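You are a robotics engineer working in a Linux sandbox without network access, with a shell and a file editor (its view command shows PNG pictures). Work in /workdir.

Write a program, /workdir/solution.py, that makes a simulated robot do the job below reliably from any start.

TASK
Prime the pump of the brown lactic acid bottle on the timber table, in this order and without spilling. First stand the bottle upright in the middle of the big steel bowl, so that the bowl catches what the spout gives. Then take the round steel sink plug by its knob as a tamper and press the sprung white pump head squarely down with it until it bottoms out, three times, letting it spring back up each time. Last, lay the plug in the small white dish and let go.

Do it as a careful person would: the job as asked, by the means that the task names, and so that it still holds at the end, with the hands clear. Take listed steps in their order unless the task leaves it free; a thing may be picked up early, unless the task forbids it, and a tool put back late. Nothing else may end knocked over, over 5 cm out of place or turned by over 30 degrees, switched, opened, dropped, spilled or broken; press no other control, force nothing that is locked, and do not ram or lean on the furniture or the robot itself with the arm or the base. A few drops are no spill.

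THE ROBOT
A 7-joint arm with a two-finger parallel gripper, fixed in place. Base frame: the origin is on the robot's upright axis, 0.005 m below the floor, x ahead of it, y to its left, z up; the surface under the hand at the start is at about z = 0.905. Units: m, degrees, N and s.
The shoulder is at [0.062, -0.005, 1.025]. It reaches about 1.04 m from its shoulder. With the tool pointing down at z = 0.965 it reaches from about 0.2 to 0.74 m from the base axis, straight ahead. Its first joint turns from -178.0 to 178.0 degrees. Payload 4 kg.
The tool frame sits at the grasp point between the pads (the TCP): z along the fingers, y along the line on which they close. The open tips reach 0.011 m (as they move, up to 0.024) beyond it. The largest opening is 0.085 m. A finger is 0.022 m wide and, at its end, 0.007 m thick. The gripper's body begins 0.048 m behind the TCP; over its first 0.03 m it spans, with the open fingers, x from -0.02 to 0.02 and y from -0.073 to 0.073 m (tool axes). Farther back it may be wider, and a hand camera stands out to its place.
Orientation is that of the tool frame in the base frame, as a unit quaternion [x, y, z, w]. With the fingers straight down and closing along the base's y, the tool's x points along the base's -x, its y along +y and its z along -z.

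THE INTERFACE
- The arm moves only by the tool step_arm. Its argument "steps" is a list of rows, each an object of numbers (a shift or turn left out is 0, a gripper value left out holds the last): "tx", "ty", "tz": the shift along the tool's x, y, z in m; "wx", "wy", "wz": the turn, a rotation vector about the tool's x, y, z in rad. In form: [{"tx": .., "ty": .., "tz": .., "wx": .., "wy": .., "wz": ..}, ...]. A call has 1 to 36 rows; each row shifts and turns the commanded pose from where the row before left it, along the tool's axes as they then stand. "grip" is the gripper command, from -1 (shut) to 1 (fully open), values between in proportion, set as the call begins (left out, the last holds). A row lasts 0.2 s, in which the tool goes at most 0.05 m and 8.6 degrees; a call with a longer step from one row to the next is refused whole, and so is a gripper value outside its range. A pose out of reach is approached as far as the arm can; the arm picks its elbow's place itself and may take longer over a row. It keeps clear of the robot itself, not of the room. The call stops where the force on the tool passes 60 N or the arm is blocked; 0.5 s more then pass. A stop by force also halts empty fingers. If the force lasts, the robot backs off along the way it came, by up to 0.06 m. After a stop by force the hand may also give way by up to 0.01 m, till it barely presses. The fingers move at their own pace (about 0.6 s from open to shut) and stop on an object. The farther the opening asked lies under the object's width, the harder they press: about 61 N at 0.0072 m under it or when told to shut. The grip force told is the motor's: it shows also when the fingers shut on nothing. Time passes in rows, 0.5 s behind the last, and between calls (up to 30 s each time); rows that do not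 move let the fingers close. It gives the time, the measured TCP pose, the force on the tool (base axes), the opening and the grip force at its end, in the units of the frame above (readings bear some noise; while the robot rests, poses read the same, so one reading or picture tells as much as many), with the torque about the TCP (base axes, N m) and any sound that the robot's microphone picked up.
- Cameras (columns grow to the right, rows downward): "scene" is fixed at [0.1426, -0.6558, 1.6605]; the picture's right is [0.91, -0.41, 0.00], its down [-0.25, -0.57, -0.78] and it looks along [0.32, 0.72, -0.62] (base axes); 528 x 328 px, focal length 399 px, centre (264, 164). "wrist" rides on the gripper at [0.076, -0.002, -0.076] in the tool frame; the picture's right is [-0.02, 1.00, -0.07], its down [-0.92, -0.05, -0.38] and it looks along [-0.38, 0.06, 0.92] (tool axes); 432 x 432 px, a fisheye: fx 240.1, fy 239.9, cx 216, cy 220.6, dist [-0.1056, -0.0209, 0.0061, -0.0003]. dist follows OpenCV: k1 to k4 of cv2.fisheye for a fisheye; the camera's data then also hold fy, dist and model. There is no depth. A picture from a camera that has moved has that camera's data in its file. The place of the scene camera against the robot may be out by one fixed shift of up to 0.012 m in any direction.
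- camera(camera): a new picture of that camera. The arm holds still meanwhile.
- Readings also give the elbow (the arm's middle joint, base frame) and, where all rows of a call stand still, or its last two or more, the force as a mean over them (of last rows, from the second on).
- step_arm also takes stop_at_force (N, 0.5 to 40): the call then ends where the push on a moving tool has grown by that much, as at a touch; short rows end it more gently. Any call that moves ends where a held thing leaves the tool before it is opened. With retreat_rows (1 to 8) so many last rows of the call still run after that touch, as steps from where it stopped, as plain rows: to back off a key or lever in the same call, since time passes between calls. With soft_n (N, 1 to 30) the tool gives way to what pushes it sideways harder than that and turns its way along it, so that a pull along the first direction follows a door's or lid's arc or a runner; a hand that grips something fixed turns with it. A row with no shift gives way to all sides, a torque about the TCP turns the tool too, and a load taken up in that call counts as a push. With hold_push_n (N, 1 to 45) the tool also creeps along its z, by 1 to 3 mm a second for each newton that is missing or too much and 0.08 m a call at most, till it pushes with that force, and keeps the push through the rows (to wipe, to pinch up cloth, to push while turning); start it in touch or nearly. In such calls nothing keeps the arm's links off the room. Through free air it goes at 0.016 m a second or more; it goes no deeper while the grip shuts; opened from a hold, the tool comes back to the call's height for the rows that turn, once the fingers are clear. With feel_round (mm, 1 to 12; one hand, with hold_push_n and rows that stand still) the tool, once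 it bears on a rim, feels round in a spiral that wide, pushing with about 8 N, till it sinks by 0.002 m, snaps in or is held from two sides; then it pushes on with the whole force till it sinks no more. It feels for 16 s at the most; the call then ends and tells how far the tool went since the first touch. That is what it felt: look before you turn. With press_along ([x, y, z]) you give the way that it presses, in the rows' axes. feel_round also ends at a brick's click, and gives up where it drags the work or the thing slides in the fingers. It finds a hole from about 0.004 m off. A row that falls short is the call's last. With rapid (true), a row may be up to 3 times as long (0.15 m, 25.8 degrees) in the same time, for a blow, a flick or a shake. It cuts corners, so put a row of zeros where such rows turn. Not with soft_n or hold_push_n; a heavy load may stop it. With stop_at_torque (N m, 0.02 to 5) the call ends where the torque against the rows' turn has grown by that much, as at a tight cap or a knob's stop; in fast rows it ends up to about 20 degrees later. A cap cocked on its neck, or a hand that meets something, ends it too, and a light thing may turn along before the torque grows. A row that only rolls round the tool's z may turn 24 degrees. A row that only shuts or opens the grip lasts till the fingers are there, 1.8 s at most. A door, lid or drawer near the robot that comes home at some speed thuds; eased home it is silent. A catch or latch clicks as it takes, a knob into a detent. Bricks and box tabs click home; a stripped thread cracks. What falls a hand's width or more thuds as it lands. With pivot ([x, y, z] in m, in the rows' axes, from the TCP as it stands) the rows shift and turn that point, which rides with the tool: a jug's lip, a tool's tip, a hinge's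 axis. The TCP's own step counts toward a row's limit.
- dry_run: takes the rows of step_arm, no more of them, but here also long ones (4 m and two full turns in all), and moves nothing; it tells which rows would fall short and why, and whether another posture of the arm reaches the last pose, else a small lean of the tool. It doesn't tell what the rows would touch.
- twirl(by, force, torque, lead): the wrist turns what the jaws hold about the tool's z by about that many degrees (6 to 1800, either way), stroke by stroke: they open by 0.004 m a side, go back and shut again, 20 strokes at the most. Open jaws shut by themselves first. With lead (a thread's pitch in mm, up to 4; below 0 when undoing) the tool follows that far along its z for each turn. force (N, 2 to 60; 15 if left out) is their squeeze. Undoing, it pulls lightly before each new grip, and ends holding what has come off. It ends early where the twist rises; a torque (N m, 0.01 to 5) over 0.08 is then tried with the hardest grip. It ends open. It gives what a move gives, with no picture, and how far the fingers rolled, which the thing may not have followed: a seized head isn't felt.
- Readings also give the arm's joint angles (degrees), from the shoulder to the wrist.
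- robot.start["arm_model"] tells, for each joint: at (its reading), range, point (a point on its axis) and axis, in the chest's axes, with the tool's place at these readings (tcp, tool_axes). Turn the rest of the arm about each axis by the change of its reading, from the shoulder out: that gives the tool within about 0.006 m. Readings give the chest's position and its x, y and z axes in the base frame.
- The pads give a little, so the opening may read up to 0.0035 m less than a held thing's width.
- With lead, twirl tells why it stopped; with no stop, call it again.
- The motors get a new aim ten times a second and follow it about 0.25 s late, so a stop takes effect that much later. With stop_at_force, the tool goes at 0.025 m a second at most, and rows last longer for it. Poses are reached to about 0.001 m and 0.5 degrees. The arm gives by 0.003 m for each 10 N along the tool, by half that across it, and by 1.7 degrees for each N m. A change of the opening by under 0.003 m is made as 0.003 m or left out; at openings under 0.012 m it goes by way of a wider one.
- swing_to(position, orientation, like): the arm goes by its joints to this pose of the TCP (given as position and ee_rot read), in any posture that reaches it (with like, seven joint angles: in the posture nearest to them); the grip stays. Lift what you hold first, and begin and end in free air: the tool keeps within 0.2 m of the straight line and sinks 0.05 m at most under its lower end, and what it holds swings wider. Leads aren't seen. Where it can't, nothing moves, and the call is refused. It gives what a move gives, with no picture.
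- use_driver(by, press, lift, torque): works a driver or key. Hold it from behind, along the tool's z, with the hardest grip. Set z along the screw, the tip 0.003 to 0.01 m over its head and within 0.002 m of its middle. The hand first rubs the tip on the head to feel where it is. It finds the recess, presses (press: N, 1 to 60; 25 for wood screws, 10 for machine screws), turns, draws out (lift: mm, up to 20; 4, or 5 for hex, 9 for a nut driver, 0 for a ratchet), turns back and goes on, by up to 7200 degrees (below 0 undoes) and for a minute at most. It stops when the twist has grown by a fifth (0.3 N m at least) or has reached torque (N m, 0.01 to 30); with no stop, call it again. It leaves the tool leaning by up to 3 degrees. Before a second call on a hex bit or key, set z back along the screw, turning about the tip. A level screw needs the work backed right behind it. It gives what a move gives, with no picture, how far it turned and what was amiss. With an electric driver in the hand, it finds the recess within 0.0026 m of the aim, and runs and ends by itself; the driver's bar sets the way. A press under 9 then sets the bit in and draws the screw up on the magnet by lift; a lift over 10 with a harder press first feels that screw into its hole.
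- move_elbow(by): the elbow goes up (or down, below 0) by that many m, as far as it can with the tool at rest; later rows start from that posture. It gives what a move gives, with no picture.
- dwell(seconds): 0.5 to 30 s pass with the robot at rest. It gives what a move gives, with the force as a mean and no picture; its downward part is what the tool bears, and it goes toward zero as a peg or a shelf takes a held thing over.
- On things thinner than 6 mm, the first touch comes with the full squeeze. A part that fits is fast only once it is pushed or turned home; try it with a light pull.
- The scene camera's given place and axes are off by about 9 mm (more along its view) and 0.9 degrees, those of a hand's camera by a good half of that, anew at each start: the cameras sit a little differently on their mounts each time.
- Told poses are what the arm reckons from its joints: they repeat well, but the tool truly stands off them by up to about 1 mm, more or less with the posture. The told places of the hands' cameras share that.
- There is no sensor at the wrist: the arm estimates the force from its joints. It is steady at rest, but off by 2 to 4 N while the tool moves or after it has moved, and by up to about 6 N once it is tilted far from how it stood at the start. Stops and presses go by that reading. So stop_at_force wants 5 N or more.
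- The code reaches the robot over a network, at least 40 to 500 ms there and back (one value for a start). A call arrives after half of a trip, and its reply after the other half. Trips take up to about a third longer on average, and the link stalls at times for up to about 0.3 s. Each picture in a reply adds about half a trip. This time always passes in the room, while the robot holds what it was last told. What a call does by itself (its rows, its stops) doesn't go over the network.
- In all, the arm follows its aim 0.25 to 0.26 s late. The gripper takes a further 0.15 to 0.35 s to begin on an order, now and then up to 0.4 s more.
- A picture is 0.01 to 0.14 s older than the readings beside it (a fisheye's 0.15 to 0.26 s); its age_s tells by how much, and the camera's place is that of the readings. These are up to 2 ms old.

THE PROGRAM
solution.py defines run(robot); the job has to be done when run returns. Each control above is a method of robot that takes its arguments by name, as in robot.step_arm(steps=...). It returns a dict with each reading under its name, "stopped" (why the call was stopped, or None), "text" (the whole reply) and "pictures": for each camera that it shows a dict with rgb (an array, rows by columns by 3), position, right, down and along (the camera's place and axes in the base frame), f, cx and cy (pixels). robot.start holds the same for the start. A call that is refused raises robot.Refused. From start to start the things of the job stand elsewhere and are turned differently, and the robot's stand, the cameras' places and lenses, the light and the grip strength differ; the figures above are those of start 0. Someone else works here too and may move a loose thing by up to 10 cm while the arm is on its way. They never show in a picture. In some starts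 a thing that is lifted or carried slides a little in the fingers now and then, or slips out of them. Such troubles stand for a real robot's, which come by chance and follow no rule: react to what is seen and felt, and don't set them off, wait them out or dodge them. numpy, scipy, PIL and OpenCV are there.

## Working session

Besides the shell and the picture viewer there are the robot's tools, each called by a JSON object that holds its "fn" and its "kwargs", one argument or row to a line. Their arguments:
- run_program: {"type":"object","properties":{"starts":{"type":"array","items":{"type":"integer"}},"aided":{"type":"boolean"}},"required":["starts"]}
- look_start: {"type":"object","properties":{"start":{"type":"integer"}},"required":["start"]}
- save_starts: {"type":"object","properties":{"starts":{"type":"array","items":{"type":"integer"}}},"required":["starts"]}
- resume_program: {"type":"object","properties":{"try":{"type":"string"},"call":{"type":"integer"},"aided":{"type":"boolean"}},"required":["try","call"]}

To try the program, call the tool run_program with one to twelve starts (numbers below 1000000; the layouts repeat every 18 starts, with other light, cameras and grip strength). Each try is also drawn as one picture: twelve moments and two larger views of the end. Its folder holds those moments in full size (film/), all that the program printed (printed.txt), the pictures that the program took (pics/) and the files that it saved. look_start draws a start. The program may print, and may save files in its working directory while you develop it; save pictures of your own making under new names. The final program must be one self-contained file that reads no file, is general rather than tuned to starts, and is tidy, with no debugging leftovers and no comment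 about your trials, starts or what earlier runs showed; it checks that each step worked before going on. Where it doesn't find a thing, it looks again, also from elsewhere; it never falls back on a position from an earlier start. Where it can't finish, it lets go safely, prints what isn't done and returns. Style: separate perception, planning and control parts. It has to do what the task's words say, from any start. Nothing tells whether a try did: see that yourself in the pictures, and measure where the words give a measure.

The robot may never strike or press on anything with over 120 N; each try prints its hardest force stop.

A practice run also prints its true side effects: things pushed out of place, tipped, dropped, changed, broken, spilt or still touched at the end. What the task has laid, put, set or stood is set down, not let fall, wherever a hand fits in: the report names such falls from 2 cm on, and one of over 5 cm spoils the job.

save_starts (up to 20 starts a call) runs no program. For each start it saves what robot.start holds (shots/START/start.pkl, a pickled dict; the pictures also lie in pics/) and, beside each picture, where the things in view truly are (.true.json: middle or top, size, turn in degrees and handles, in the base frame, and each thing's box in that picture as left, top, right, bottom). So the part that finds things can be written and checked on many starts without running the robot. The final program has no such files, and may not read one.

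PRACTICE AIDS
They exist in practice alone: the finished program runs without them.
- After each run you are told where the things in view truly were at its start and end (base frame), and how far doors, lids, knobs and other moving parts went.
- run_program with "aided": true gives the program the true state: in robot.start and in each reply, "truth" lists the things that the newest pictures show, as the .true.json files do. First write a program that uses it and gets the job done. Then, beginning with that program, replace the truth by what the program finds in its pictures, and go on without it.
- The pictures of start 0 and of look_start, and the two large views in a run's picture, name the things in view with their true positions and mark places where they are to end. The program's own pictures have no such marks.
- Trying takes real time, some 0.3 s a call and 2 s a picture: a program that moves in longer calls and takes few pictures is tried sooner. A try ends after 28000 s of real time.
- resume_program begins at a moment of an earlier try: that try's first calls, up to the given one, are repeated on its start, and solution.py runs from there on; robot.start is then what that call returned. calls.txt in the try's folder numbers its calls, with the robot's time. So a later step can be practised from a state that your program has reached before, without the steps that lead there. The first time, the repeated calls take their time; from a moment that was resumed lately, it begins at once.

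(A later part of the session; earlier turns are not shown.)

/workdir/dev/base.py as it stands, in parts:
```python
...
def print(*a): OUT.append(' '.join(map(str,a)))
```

{"fn": "run_program", "kwargs": {
  "starts": [90026,200007,306064,400133,500016,600151,700160,800169,900394,22229,42213,62221]
}}

```text
start 90026: the program ran to its end; ended at 210 s after 139 calls; force stops 0; side effects: none; picture: runs/039_start90026/film.png
truly, at the start (base frame, m): lactic acid bottle middle [0.429, -0.216, 0.958], turned -98.0 degrees; kitchen bowl top [0.641, -0.073, 0.902], turned -16.0 degrees; plug middle [0.584, 0.148, 0.912], turned 2.0 degrees; acid pump middle [0.415, -0.215, 1.043], slid to -0.0 (shut 0.0, open 0.013); weighing dish middle [0.471, 0.527, 0.91], turned 55.0 degrees
truly, at the end (base frame, m): lactic acid bottle middle [0.641, -0.073, 0.962], turned -97.0 degrees; plug middle [0.471, 0.528, 0.932], turned 10.0 degrees; acid pump middle [0.627, -0.071, 1.047], slid to -0.0 (shut 0.0, open 0.013); weighing dish middle [0.471, 0.528, 0.91], turned 55.0 degrees; acid pump collar middle [0.641, -0.073, 0.968], turned -97.0 degrees; mixing bowl middle [0.641, -0.073, 0.944], turned -16.0 degrees; beer goblet middle [0.706, -0.304, 0.973], turned -145.0 degrees; coaster middle [0.706, -0.304, 0.899], turned -152.0 degrees; calibration key middle [0.692, 0.239, 0.924], slid to -0.0 (shut 0.0, open 0.002); pH meter middle [0.675, 0.237, 0.91], turned -171.0 degrees; pH meter switch middle [0.72, 0.248, 0.925], slid to 0.0 (shut 0.0, open 0.008); beer goblet middle [0.61, -0.438, 0.973], turned -174.0 degrees
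truly, parts that move: acid pump slides from 0 (shut) to 13 (open) mm: -0 at the start, -0 to 13 on the way, -0 at the end; calibration key slides from 0 (shut) to 2 (open) mm: -0 at the start, -0 to -0 on the way, -0 at the end; pH meter switch slides from 0 (shut) to 8 (open) mm: 0 at the start, 0 to 0 on the way, 0 at the end; kitchen scale tare button slides from 0 (shut) to 2 (open) mm: -0 at the start, -0 to -0 on the way, -0 at the end
Done: the bottle is in the bowl, its pump is primed and the plug is in the dish.

start 200007: the program ran to its end; ended at 256 s after 155 calls; force stops 0; side effects: none; picture: runs/039_start200007/film.png
truly, at the start (base frame, m): lactic acid bottle middle [0.496, -0.125, 0.953], turned -91.0 degrees; kitchen bowl top [0.447, 0.101, 0.898], turned 52.0 degrees; plug middle [0.642, 0.284, 0.907], turned -51.0 degrees; acid pump middle [0.481, -0.125, 1.039], slid to -0.0 (shut 0.0, open 0.013); weighing dish middle [0.37, 0.388, 0.905], turned -161.0 degrees; mixing bowl middle [0.447, 0.101, 0.939], turned 52.0 degrees
truly, at the end (base frame, m): lactic acid bottle middle [0.448, 0.101, 0.957], turned -80.0 degrees; plug middle [0.371, 0.388, 0.925], turned -43.0 degrees; acid pump middle [0.433, 0.099, 1.043], slid to -0.0 (shut 0.0, open 0.013); weighing dish middle [0.371, 0.388, 0.905], turned -163.0 degrees; acid pump collar middle [0.448, 0.101, 0.964], turned -80.0 degrees; mixing bowl middle [0.447, 0.101, 0.939], turned 52.0 degrees
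truly, parts that move: acid pump slides from 0 (shut) to 13 (open) mm: -0 at the start, -0 to 13 on the way, -0 at the end; calibration key slides from 0 (shut) to 2 (open) mm: -0 at the start, -0 to -0 on the way, -0 at the end; pH meter switch slides from 0 (shut) to 8 (open) mm: 0 at the start, 0 to 0 on the way, 0 at the end
Trying again: the plug does not show where it was.
Done: the bottle is in the bowl, its pump is primed and the plug is in the dish.

start 306064: the program ran to its end; ended at 240 s after 138 calls; force stops 0; side effects: none; picture: runs/039_start306064/film.png
truly, at the start (base frame, m): lactic acid bottle middle [0.459, -0.24, 0.953], turned -95.0 degrees; kitchen bowl top [0.415, -0.049, 0.898], turned 177.0 degrees; plug middle [0.395, 0.139, 0.907], turned 166.0 degrees; acid pump middle [0.445, -0.239, 1.039], slid to -0.0 (shut 0.0, open 0.013); weighing dish middle [0.464, 0.444, 0.905], turned -92.0 degrees; acid pump collar middle [0.459, -0.24, 0.96], turned -95.0 degrees; mixing bowl middle [0.415, -0.049, 0.939], turned 177.0 degrees; beer goblet middle [0.608, -0.412, 0.968], turned 148.0 degrees
truly, at the end (base frame, m): lactic acid bottle middle [0.415, -0.048, 0.957], turned -86.0 degrees; plug middle [0.465, 0.446, 0.926], turned -159.0 degrees; acid pump middle [0.4, -0.049, 1.043], slid to -0.0 (shut 0.0, open 0.013); weighing dish middle [0.465, 0.446, 0.905], turned -93.0 degrees; acid pump collar middle [0.415, -0.048, 0.964], turned -86.0 degrees; mixing bowl middle [0.415, -0.049, 0.939], turned 177.0 degrees
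truly, parts that move: acid pump slides from 0 (shut) to 13 (open) mm: -0 at the start, -0 to 13 on the way, -0 at the end; calibration key slides from 0 (shut) to 2 (open) mm: -0 at the start, -0 to -0 on the way, -0 at the end; pH meter switch slides from 0 (shut) to 8 (open) mm: 0 at the start, 0 to 0 on the way, 0 at the end; kitchen scale tare button slides from 0 (shut) to 2 (open) mm: -0 at the start, -0 to -0 on the way, -0 at the end
Done: the bottle is in the bowl, its pump is primed and the plug is in the dish.

start 400133: the program ran to its end; ended at 225 s after 141 calls; force stops 0; side effects: none; picture: runs/039_start400133/film.png
truly, at the start (base frame, m): lactic acid bottle middle [0.524, -0.265, 0.961], turned -97.0 degrees; kitchen bowl top [0.661, -0.074, 0.905], turned 46.0 degrees; plug middle [0.402, 0.236, 0.915], turned -87.0 degrees; acid pump middle [0.51, -0.263, 1.046], slid to -0.0 (shut 0.0, open 0.013); weighing dish middle [0.54, 0.36, 0.913], turned -100.0 degrees; acid pump collar middle [0.524, -0.265, 0.967], turned -97.0 degrees; mixing bowl middle [0.661, -0.074, 0.947], turned 46.0 degrees
truly, at the end (base frame, m): lactic acid bottle middle [0.661, -0.073, 0.965], turned -97.0 degrees; plug middle [0.541, 0.36, 0.934], turned -135.0 degrees; acid pump middle [0.647, -0.072, 1.05], slid to -0.0 (shut 0.0, open 0.013); weighing dish middle [0.541, 0.36, 0.913], turned -101.0 degrees; acid pump collar middle [0.661, -0.073, 0.971], turned -97.0 degrees; mixing bowl middle [0.661, -0.074, 0.947], turned 46.0 degrees; calibration key middle [0.707, 0.21, 0.927], slid to -0.0 (shut 0.0, open 0.002); pH meter middle [0.69, 0.202, 0.913], turned -156.0 degrees; pH meter switch middle [0.731, 0.225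, 0.928], slid to 0.0 (shut 0.0, open 0.008)
truly, parts that move: acid pump slides from 0 (shut) to 13 (open) mm: -0 at the start, -0 to 13 on the way, -0 at the end; calibration key slides from 0 (shut) to 2 (open) mm: -0 at the start, -0 to -0 on the way, -0 at the end; pH meter switch slides from 0 (shut) to 8 (open) mm: 0 at the start, 0 to 0 on the way, 0 at the end; kitchen scale tare button slides from 0 (shut) to 2 (open) mm: -0 at the start, -0 to -0 on the way, -0 at the end
Done: the bottle is in the bowl, its pump is primed and the plug is in the dish.

start 500016: the program ran to its end; ended at 246 s after 160 calls; force stops 0; side effects: none; picture: runs/039_start500016/film.png
truly, at the start (base frame, m): lactic acid bottle middle [0.484, -0.212, 0.964], turned -95.0 degrees; kitchen bowl top [0.641, 0.016, 0.909], turned -18.0 degrees; plug middle [0.353, 0.254, 0.918], turned 155.0 degrees; acid pump middle [0.469, -0.21, 1.05], slid to -0.0 (shut 0.0, open 0.013); weighing dish middle [0.425, 0.538, 0.917], turned -94.0 degrees; rinse beaker middle [0.61, 0.468, 0.953], turned -116.0 degrees; pH meter middle [0.606, 0.309, 0.917], turned 149.0 degrees
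truly, at the end (base frame, m): lactic acid bottle middle [0.646, 0.015, 0.968], turned -86.0 degrees; plug middle [0.425, 0.538, 0.938], turned 160.0 degrees; acid pump middle [0.631, 0.014, 1.054], slid to -0.0 (shut 0.0, open 0.013); weighing dish middle [0.425, 0.538, 0.917], turned -93.0 degrees; acid pump collar middle [0.646, 0.015, 0.975], turned -86.0 degrees; mixing bowl middle [0.641, 0.016, 0.95], turned -18.0 degrees; calibration key middle [0.622, 0.3, 0.93], slid to -0.0 (shut 0.0, open 0.002); pH meter middle [0.606, 0.309, 0.917], turned 149.0 degrees; beer goblet middle [0.573, -0.37, 0.979], turned 141.0 degrees; beer goblet middle [0.822, -0.313, 0.979], turned -149.0 degrees
truly, parts that move: acid pump slides from 0 (shut) to 13 (open) mm: -0 at the start, -0 to 13 on the way, -0 at the end; calibration key slides from 0 (shut) to 2 (open) mm: -0 at the start, -0 to -0 on the way, -0 at the end; pH meter switch slides from 0 (shut) to 8 (open) mm: 0 at the start, 0 to 0 on the way, 0 at the end; kitchen scale tare button slides from 0 (shut) to 2 (open) mm: -0 at the start, -0 to -0 on the way, -0 at the end
Trying again: the plug does not show where it was.
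Done: the bottle is in the bowl, its pump is primed and the plug is in the dish.

start 600151: the program ran to its end; ended at 236 s after 141 calls; force stops 0; side effects: none; picture: runs/039_start600151/film.png
truly, at the start (base frame, m): lactic acid bottle middle [0.408, -0.24, 0.958], turned -93.0 degrees; kitchen bowl top [0.414, -0.035, 0.903], turned 13.0 degrees; plug middle [0.336, 0.173, 0.912], turned 130.0 degrees; acid pump middle [0.393, -0.239, 1.044], slid to -0.0 (shut 0.0, open 0.013); weighing dish middle [0.425, 0.347, 0.911], turned 163.0 degrees; rinse beaker middle [0.602, 0.431, 0.947], turned -169.0 degrees; mixing bowl middle [0.414, -0.035, 0.944], turned 13.0 degrees; pH meter middle [0.653, 0.304, 0.911], turned 153.0 degrees
truly, at the end (base frame, m): lactic acid bottle middle [0.415, -0.035, 0.962], turned -92.0 degrees; plug middle [0.425, 0.348, 0.931], turned 73.0 degrees; acid pump middle [0.4, -0.035, 1.048], slid to -0.0 (shut 0.0, open 0.013); weighing dish middle [0.425, 0.348, 0.911], turned 163.0 degrees; acid pump collar middle [0.415, -0.035, 0.969], turned -92.0 degrees; mixing bowl middle [0.414, -0.035, 0.944], turned 13.0 degrees
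truly, parts that move: acid pump slides from 0 (shut) to 13 (open) mm: -0 at the start, -0 to 13 on the way, -0 at the end; calibration key slides from 0 (shut) to 2 (open) mm: -0 at the start, -0 to -0 on the way, -0 at the end; pH meter switch slides from 0 (shut) to 8 (open) mm: 0 at the start, 0 to 0 on the way, 0 at the end; kitchen scale tare button slides from 0 (shut) to 2 (open) mm: -0 at the start, -0 to -0 on the way, -0 at the end
Done: the bottle is in the bowl, its pump is primed and the plug is in the dish.

start 700160: the program ran to its end; ended at 229 s after 142 calls; force stops 0; side effects: none; picture: runs/039_start700160/film.png
truly, at the start (base frame, m): lactic acid bottle middle [0.433, -0.252, 0.954], turned -86.0 degrees; kitchen bowl top [0.679, -0.047, 0.898], turned 8.0 degrees; plug middle [0.403, 0.265, 0.908], turned -122.0 degrees; acid pump middle [0.418, -0.253, 1.04], slid to -0.0 (shut 0.0, open 0.013); weighing dish middle [0.294, 0.279, 0.906], turned -160.0 degrees; acid pump collar middle [0.433, -0.252, 0.96], turned -86.0 degrees; mixing bowl middle [0.679, -0.047, 0.94], turned 8.0 degrees
truly, at the end (base frame, m): lactic acid bottle middle [0.679, -0.045, 0.958], turned -77.0 degrees; plug middle [0.294, 0.278, 0.927], turned -94.0 degrees; acid pump middle [0.665, -0.048, 1.044], slid to -0.0 (shut 0.0, open 0.013); weighing dish middle [0.294, 0.278, 0.906], turned -159.0 degrees; acid pump collar middle [0.679, -0.045, 0.964], turned -77.0 degrees; mixing bowl middle [0.678, -0.044, 0.94], turned 7.0 degrees; calibration key middle [0.597, 0.224, 0.92], slid to -0.0 (shut 0.0, open 0.002); pH meter middle [0.583, 0.236, 0.906], turned 139.0 degrees; beer goblet middle [0.724, -0.401, 0.969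], turned -175.0 degrees; beer goblet middle [0.585, -0.43, 0.969], turned 150.0 degrees
truly, parts that move: acid pump slides from 0 (shut) to 13 (open) mm: -0 at the start, -0 to 13 on the way, -0 at the end; calibration key slides from 0 (shut) to 2 (open) mm: -0 at the start, -0 to -0 on the way, -0 at the end; pH meter switch slides from 0 (shut) to 8 (open) mm: 0 at the start, 0 to 0 on the way, 0 at the end
Done: the bottle is in the bowl, its pump is primed and the plug is in the dish.

start 800169: the program ran to its end; ended at 221 s after 143 calls; force stops 0; side effects: none; picture: runs/039_start800169/film.png
truly, at the start (base frame, m): lactic acid bottle middle [0.496, -0.178, 0.952], turned -86.0 degrees; kitchen bowl top [0.597, 0.033, 0.896], turned 103.0 degrees; plug middle [0.631, 0.229, 0.906], turned 170.0 degrees; acid pump middle [0.481, -0.179, 1.037], slid to -0.0 (shut 0.0, open 0.013); weighing dish middle [0.38, 0.421, 0.904], turned 128.0 degrees; acid pump collar middle [0.496, -0.178, 0.958], turned -86.0 degrees; mixing bowl middle [0.597, 0.033, 0.938], turned 103.0 degrees
truly, at the end (base frame, m): lactic acid bottle middle [0.599, 0.034, 0.956], turned -76.0 degrees; plug middle [0.38, 0.421, 0.925], turned -149.0 degrees; acid pump middle [0.585, 0.031, 1.041], slid to -0.0 (shut 0.0, open 0.013); weighing dish middle [0.38, 0.421, 0.904], turned 127.0 degrees; acid pump collar middle [0.599, 0.034, 0.962], turned -76.0 degrees; mixing bowl middle [0.597, 0.033, 0.938], turned 103.0 degrees; calibration key middle [0.626, 0.341, 0.918], slid to -0.0 (shut 0.0, open 0.002); pH meter middle [0.609, 0.343, 0.904], turned 173.0 degrees
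truly, parts that move: acid pump slides from 0 (shut) to 13 (open) mm: -0 at the start, -0 to 13 on the way, -0 at the end; calibration key slides from 0 (shut) to 2 (open) mm: -0 at the start, -0 to -0 on the way, -0 at the end; pH meter switch slides from 0 (shut) to 8 (open) mm: 0 at the start, 0 to 0 on the way, 0 at the end
Done: the bottle is in the bowl, its pump is primed and the plug is in the dish.

start 900394: the program ran to its end; ended at 220 s after 143 calls; force stops 0; side effects: none; picture: runs/039_start900394/film.png
truly, at the start (base frame, m): lactic acid bottle middle [0.472, -0.293, 0.96], turned -102.0 degrees; kitchen bowl top [0.666, -0.129, 0.905], turned -179.0 degrees; plug middle [0.399, 0.174, 0.914], turned -128.0 degrees; acid pump middle [0.458, -0.29, 1.046], slid to -0.0 (shut 0.0, open 0.013); weighing dish middle [0.544, 0.195, 0.913], turned -30.0 degrees; acid pump collar middle [0.472, -0.293, 0.967], turned -102.0 degrees; mixing bowl middle [0.666, -0.129, 0.946], turned -179.0 degrees
truly, at the end (base frame, m): lactic acid bottle middle [0.669, -0.13, 0.964], turned -102.0 degrees; plug middle [0.544, 0.196, 0.933], turned -146.0 degrees; acid pump middle [0.654, -0.126, 1.05], slid to -0.0 (shut 0.0, open 0.013); weighing dish middle [0.544, 0.195, 0.913], turned -29.0 degrees; acid pump collar middle [0.669, -0.13, 0.971], turned -102.0 degrees; mixing bowl middle [0.668, -0.13, 0.946], turned -178.0 degrees; calibration key middle [0.731, 0.144, 0.926], slid to -0.0 (shut 0.0, open 0.002); beer goblet middle [0.715, -0.439, 0.975], turned 178.0 degrees; pH meter middle [0.716, 0.135, 0.913], turned -150.0 degrees; pH meter switch middle [0.754, 0.162, 0.927], slid to 0.0 (shut 0.0, open 0.008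); beer goblet middle [0.599, -0.479, 0.975], turned -178.0 degrees; coaster middle [0.715, -0.439, 0.902], turned 171.0 degrees
truly, parts that move: acid pump slides from 0 (shut) to 13 (open) mm: -0 at the start, -0 to 13 on the way, -0 at the end; calibration key slides from 0 (shut) to 2 (open) mm: -0 at the start, -0 to -0 on the way, -0 at the end; pH meter switch slides from 0 (shut) to 8 (open) mm: 0 at the start, 0 to 0 on the way, 0 at the end
Done: the bottle is in the bowl, its pump is primed and the plug is in the dish.

start 22229: the program ran to its end; ended at 221 s after 139 calls; force stops 0; side effects: none; picture: runs/039_start22229/film.png
truly, at the start (base frame, m): lactic acid bottle middle [0.482, -0.147, 0.955], turned -91.0 degrees; kitchen bowl top [0.402, 0.024, 0.9], turned 104.0 degrees; plug middle [0.565, 0.244, 0.909], turned 176.0 degrees; acid pump middle [0.467, -0.147, 1.041], slid to -0.0 (shut 0.0, open 0.013); weighing dish middle [0.404, 0.408, 0.908], turned 94.0 degrees; acid pump collar middle [0.482, -0.147, 0.962], turned -91.0 degrees; mixing bowl middle [0.402, 0.024, 0.941], turned 104.0 degrees; beer goblet middle [0.6, -0.312, 0.971], turned -162.0 degrees; coaster middle [0.6, -0.312, 0.897], turned -72.0 degrees
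truly, at the end (base frame, m): lactic acid bottle middle [0.403, 0.025, 0.959], turned -61.0 degrees; plug middle [0.405, 0.409, 0.928], turned -179.0 degrees; acid pump middle [0.39, 0.017, 1.045], slid to -0.0 (shut 0.0, open 0.013); weighing dish middle [0.405, 0.409, 0.908], turned 93.0 degrees; acid pump collar middle [0.403, 0.025, 0.966], turned -61.0 degrees; mixing bowl middle [0.402, 0.024, 0.941], turned 104.0 degrees
truly, parts that move: acid pump slides from 0 (shut) to 13 (open) mm: -0 at the start, -0 to 13 on the way, -0 at the end; calibration key slides from 0 (shut) to 2 (open) mm: -0 at the start, -0 to -0 on the way, -0 at the end; pH meter switch slides from 0 (shut) to 8 (open) mm: 0 at the start, 0 to 0 on the way, 0 at the end
Done: the bottle is in the bowl, its pump is primed and the plug is in the dish.

start 42213: the program ran to its end; ended at 243 s after 159 calls; force stops 0; side effects: none; picture: runs/039_start42213/film.png
truly, at the start (base frame, m): lactic acid bottle middle [0.521, -0.202, 0.95], turned -91.0 degrees; kitchen bowl top [0.398, 0.098, 0.894], turned -93.0 degrees; plug middle [0.437, 0.277, 0.904], turned 16.0 degrees; acid pump middle [0.506, -0.202, 1.035], slid to -0.0 (shut 0.0, open 0.013); weighing dish middle [0.428, 0.382, 0.902], turned 14.0 degrees; mixing bowl middle [0.398, 0.098, 0.936], turned -93.0 degrees; acid pump collar middle [0.521, -0.202, 0.956], turned -91.0 degrees
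truly, at the end (base frame, m): lactic acid bottle middle [0.398, 0.098, 0.954], turned -71.0 degrees; plug middle [0.429, 0.382, 0.923], turned -20.0 degrees; acid pump middle [0.384, 0.093, 1.039], slid to -0.0 (shut 0.0, open 0.013); weighing dish middle [0.429, 0.382, 0.902], turned 13.0 degrees; acid pump collar middle [0.398, 0.098, 0.96], turned -71.0 degrees; mixing bowl middle [0.398, 0.098, 0.936], turned -93.0 degrees
truly, parts that move: acid pump slides from 0 (shut) to 13 (open) mm: -0 at the start, -0 to 13 on the way, -0 at the end; calibration key slides from 0 (shut) to 2 (open) mm: -0 at the start, -0 to -0 on the way, -0 at the end; pH meter switch slides from 0 (shut) to 8 (open) mm: 0 at the start, 0 to 0 on the way, 0 at the end
Trying again: the plug does not show where it was.
Done: the bottle is in the bowl, its pump is primed and the plug is in the dish.

start 62221: the program ran to its end; ended at 238 s after 141 calls; force stops 0; side effects: none; picture: runs/039_start62221/film.png
truly, at the start (base frame, m): lactic acid bottle middle [0.408, -0.24, 0.958], turned -93.0 degrees; kitchen bowl top [0.414, -0.035, 0.903], turned 13.0 degrees; plug middle [0.336, 0.173, 0.912], turned 130.0 degrees; acid pump middle [0.393, -0.239, 1.044], slid to -0.0 (shut 0.0, open 0.013); weighing dish middle [0.425, 0.347, 0.911], turned 163.0 degrees; mixing bowl middle [0.414, -0.035, 0.944], turned 13.0 degrees; acid pump collar middle [0.408, -0.24, 0.965], turned -93.0 degrees
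truly, at the end (base frame, m): lactic acid bottle middle [0.415, -0.035, 0.962], turned -113.0 degrees; plug middle [0.425, 0.347, 0.932], turned 110.0 degrees; acid pump middle [0.401, -0.029, 1.048], slid to -0.0 (shut 0.0, open 0.013); weighing dish middle [0.425, 0.347, 0.911], turned 164.0 degrees; acid pump collar middle [0.415, -0.035, 0.969], turned -113.0 degrees; mixing bowl middle [0.414, -0.035, 0.944], turned 13.0 degrees
truly, parts that move: acid pump slides from 0 (shut) to 13 (open) mm: -0 at the start, -0 to 13 on the way, -0 at the end; calibration key slides from 0 (shut) to 2 (open) mm: -0 at the start, -0 to -0 on the way, -0 at the end; pH meter switch slides from 0 (shut) to 8 (open) mm: 0 at the start, 0 to 0 on the way, 0 at the end; kitchen scale tare button slides from 0 (shut) to 2 (open) mm: -0 at the start, -0 to -0 on the way, -0 at the end
Done: the bottle is in the bowl, its pump is primed and the plug is in the dish.
```

View /workdir/runs/039_start42213/film.png

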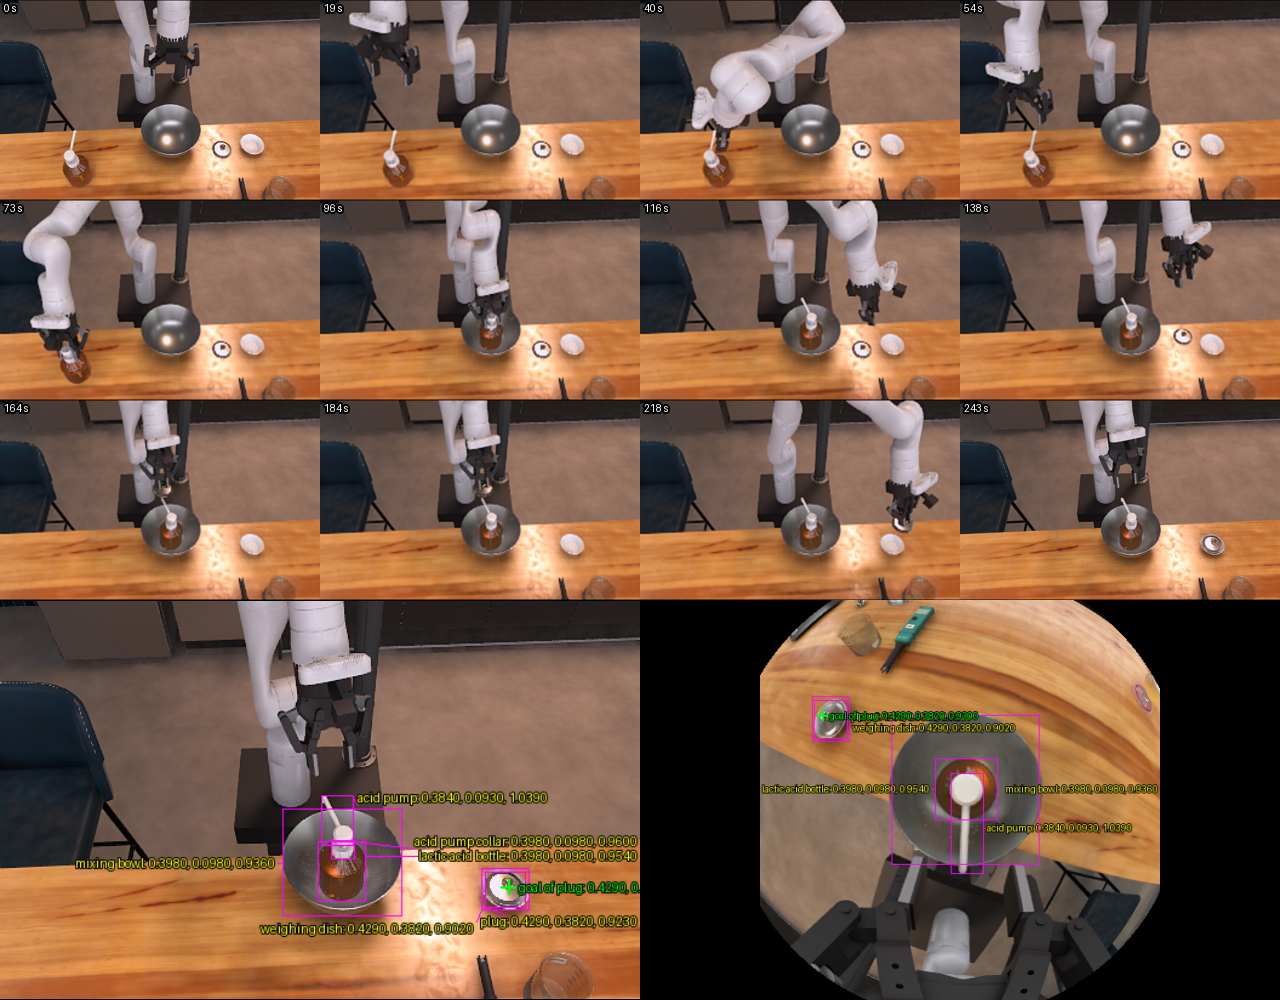

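```bash
cd /workdir && cmp solution.py dev/solution_E.py && echo "same file as tested"; grep -nE "open\(|pickle|truth|harness|_Spy|imwrite|print\(" solution.py; grep -nE "^(import|from) " solution.py; python3 - <<'EOF'
import ast,re
s=open('/workdir/solution.py').read(); t=ast.parse(s)
names={n.name for n in ast.walk(t) if isinstance(n,(ast.FunctionDef,ast.ClassDef))}|{x.id for n in t.body if isinstance(n,ast.Assign) for tg in n.targets for x in ast.walk(tg) if isinstance(x,ast.Name)}
print('unused:',[n for n in names if len(re.findall(r'\b'+n+r'\b',s))<2])
EOF
cat runs/034_*/printed.txt runs/035_*/printed.txt runs/039_*/printed.txt | sort | uniq -c
```

```text
same file as tested
843:                print(f"Trying again: {setback}.")
1160:        print("Done: the bottle is in the bowl, its pump is primed and the plug is in the dish.")
1163:        print(f"Stopped: {trouble}. Not done: {left}.")
7:import itertools
8:from dataclasses import dataclass, replace
10:import cv2
11:import numpy as np
12:from scipy import ndimage
13:from scipy.optimize import least_squares
14:from scipy.spatial.transform import Rotation
unused: ['run']
     35 Done: the bottle is in the bowl, its pump is primed and the plug is in the dish.
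      1 Stopped: the plug could not be found again. Not done: 3 of the 3 pump strokes, laying the plug in the dish.
      3 Trying again: the bottle has slipped from the grip.
      5 Trying again: the plug does not show where it was.
      1 Trying again: the plug has slipped from the grip.
```

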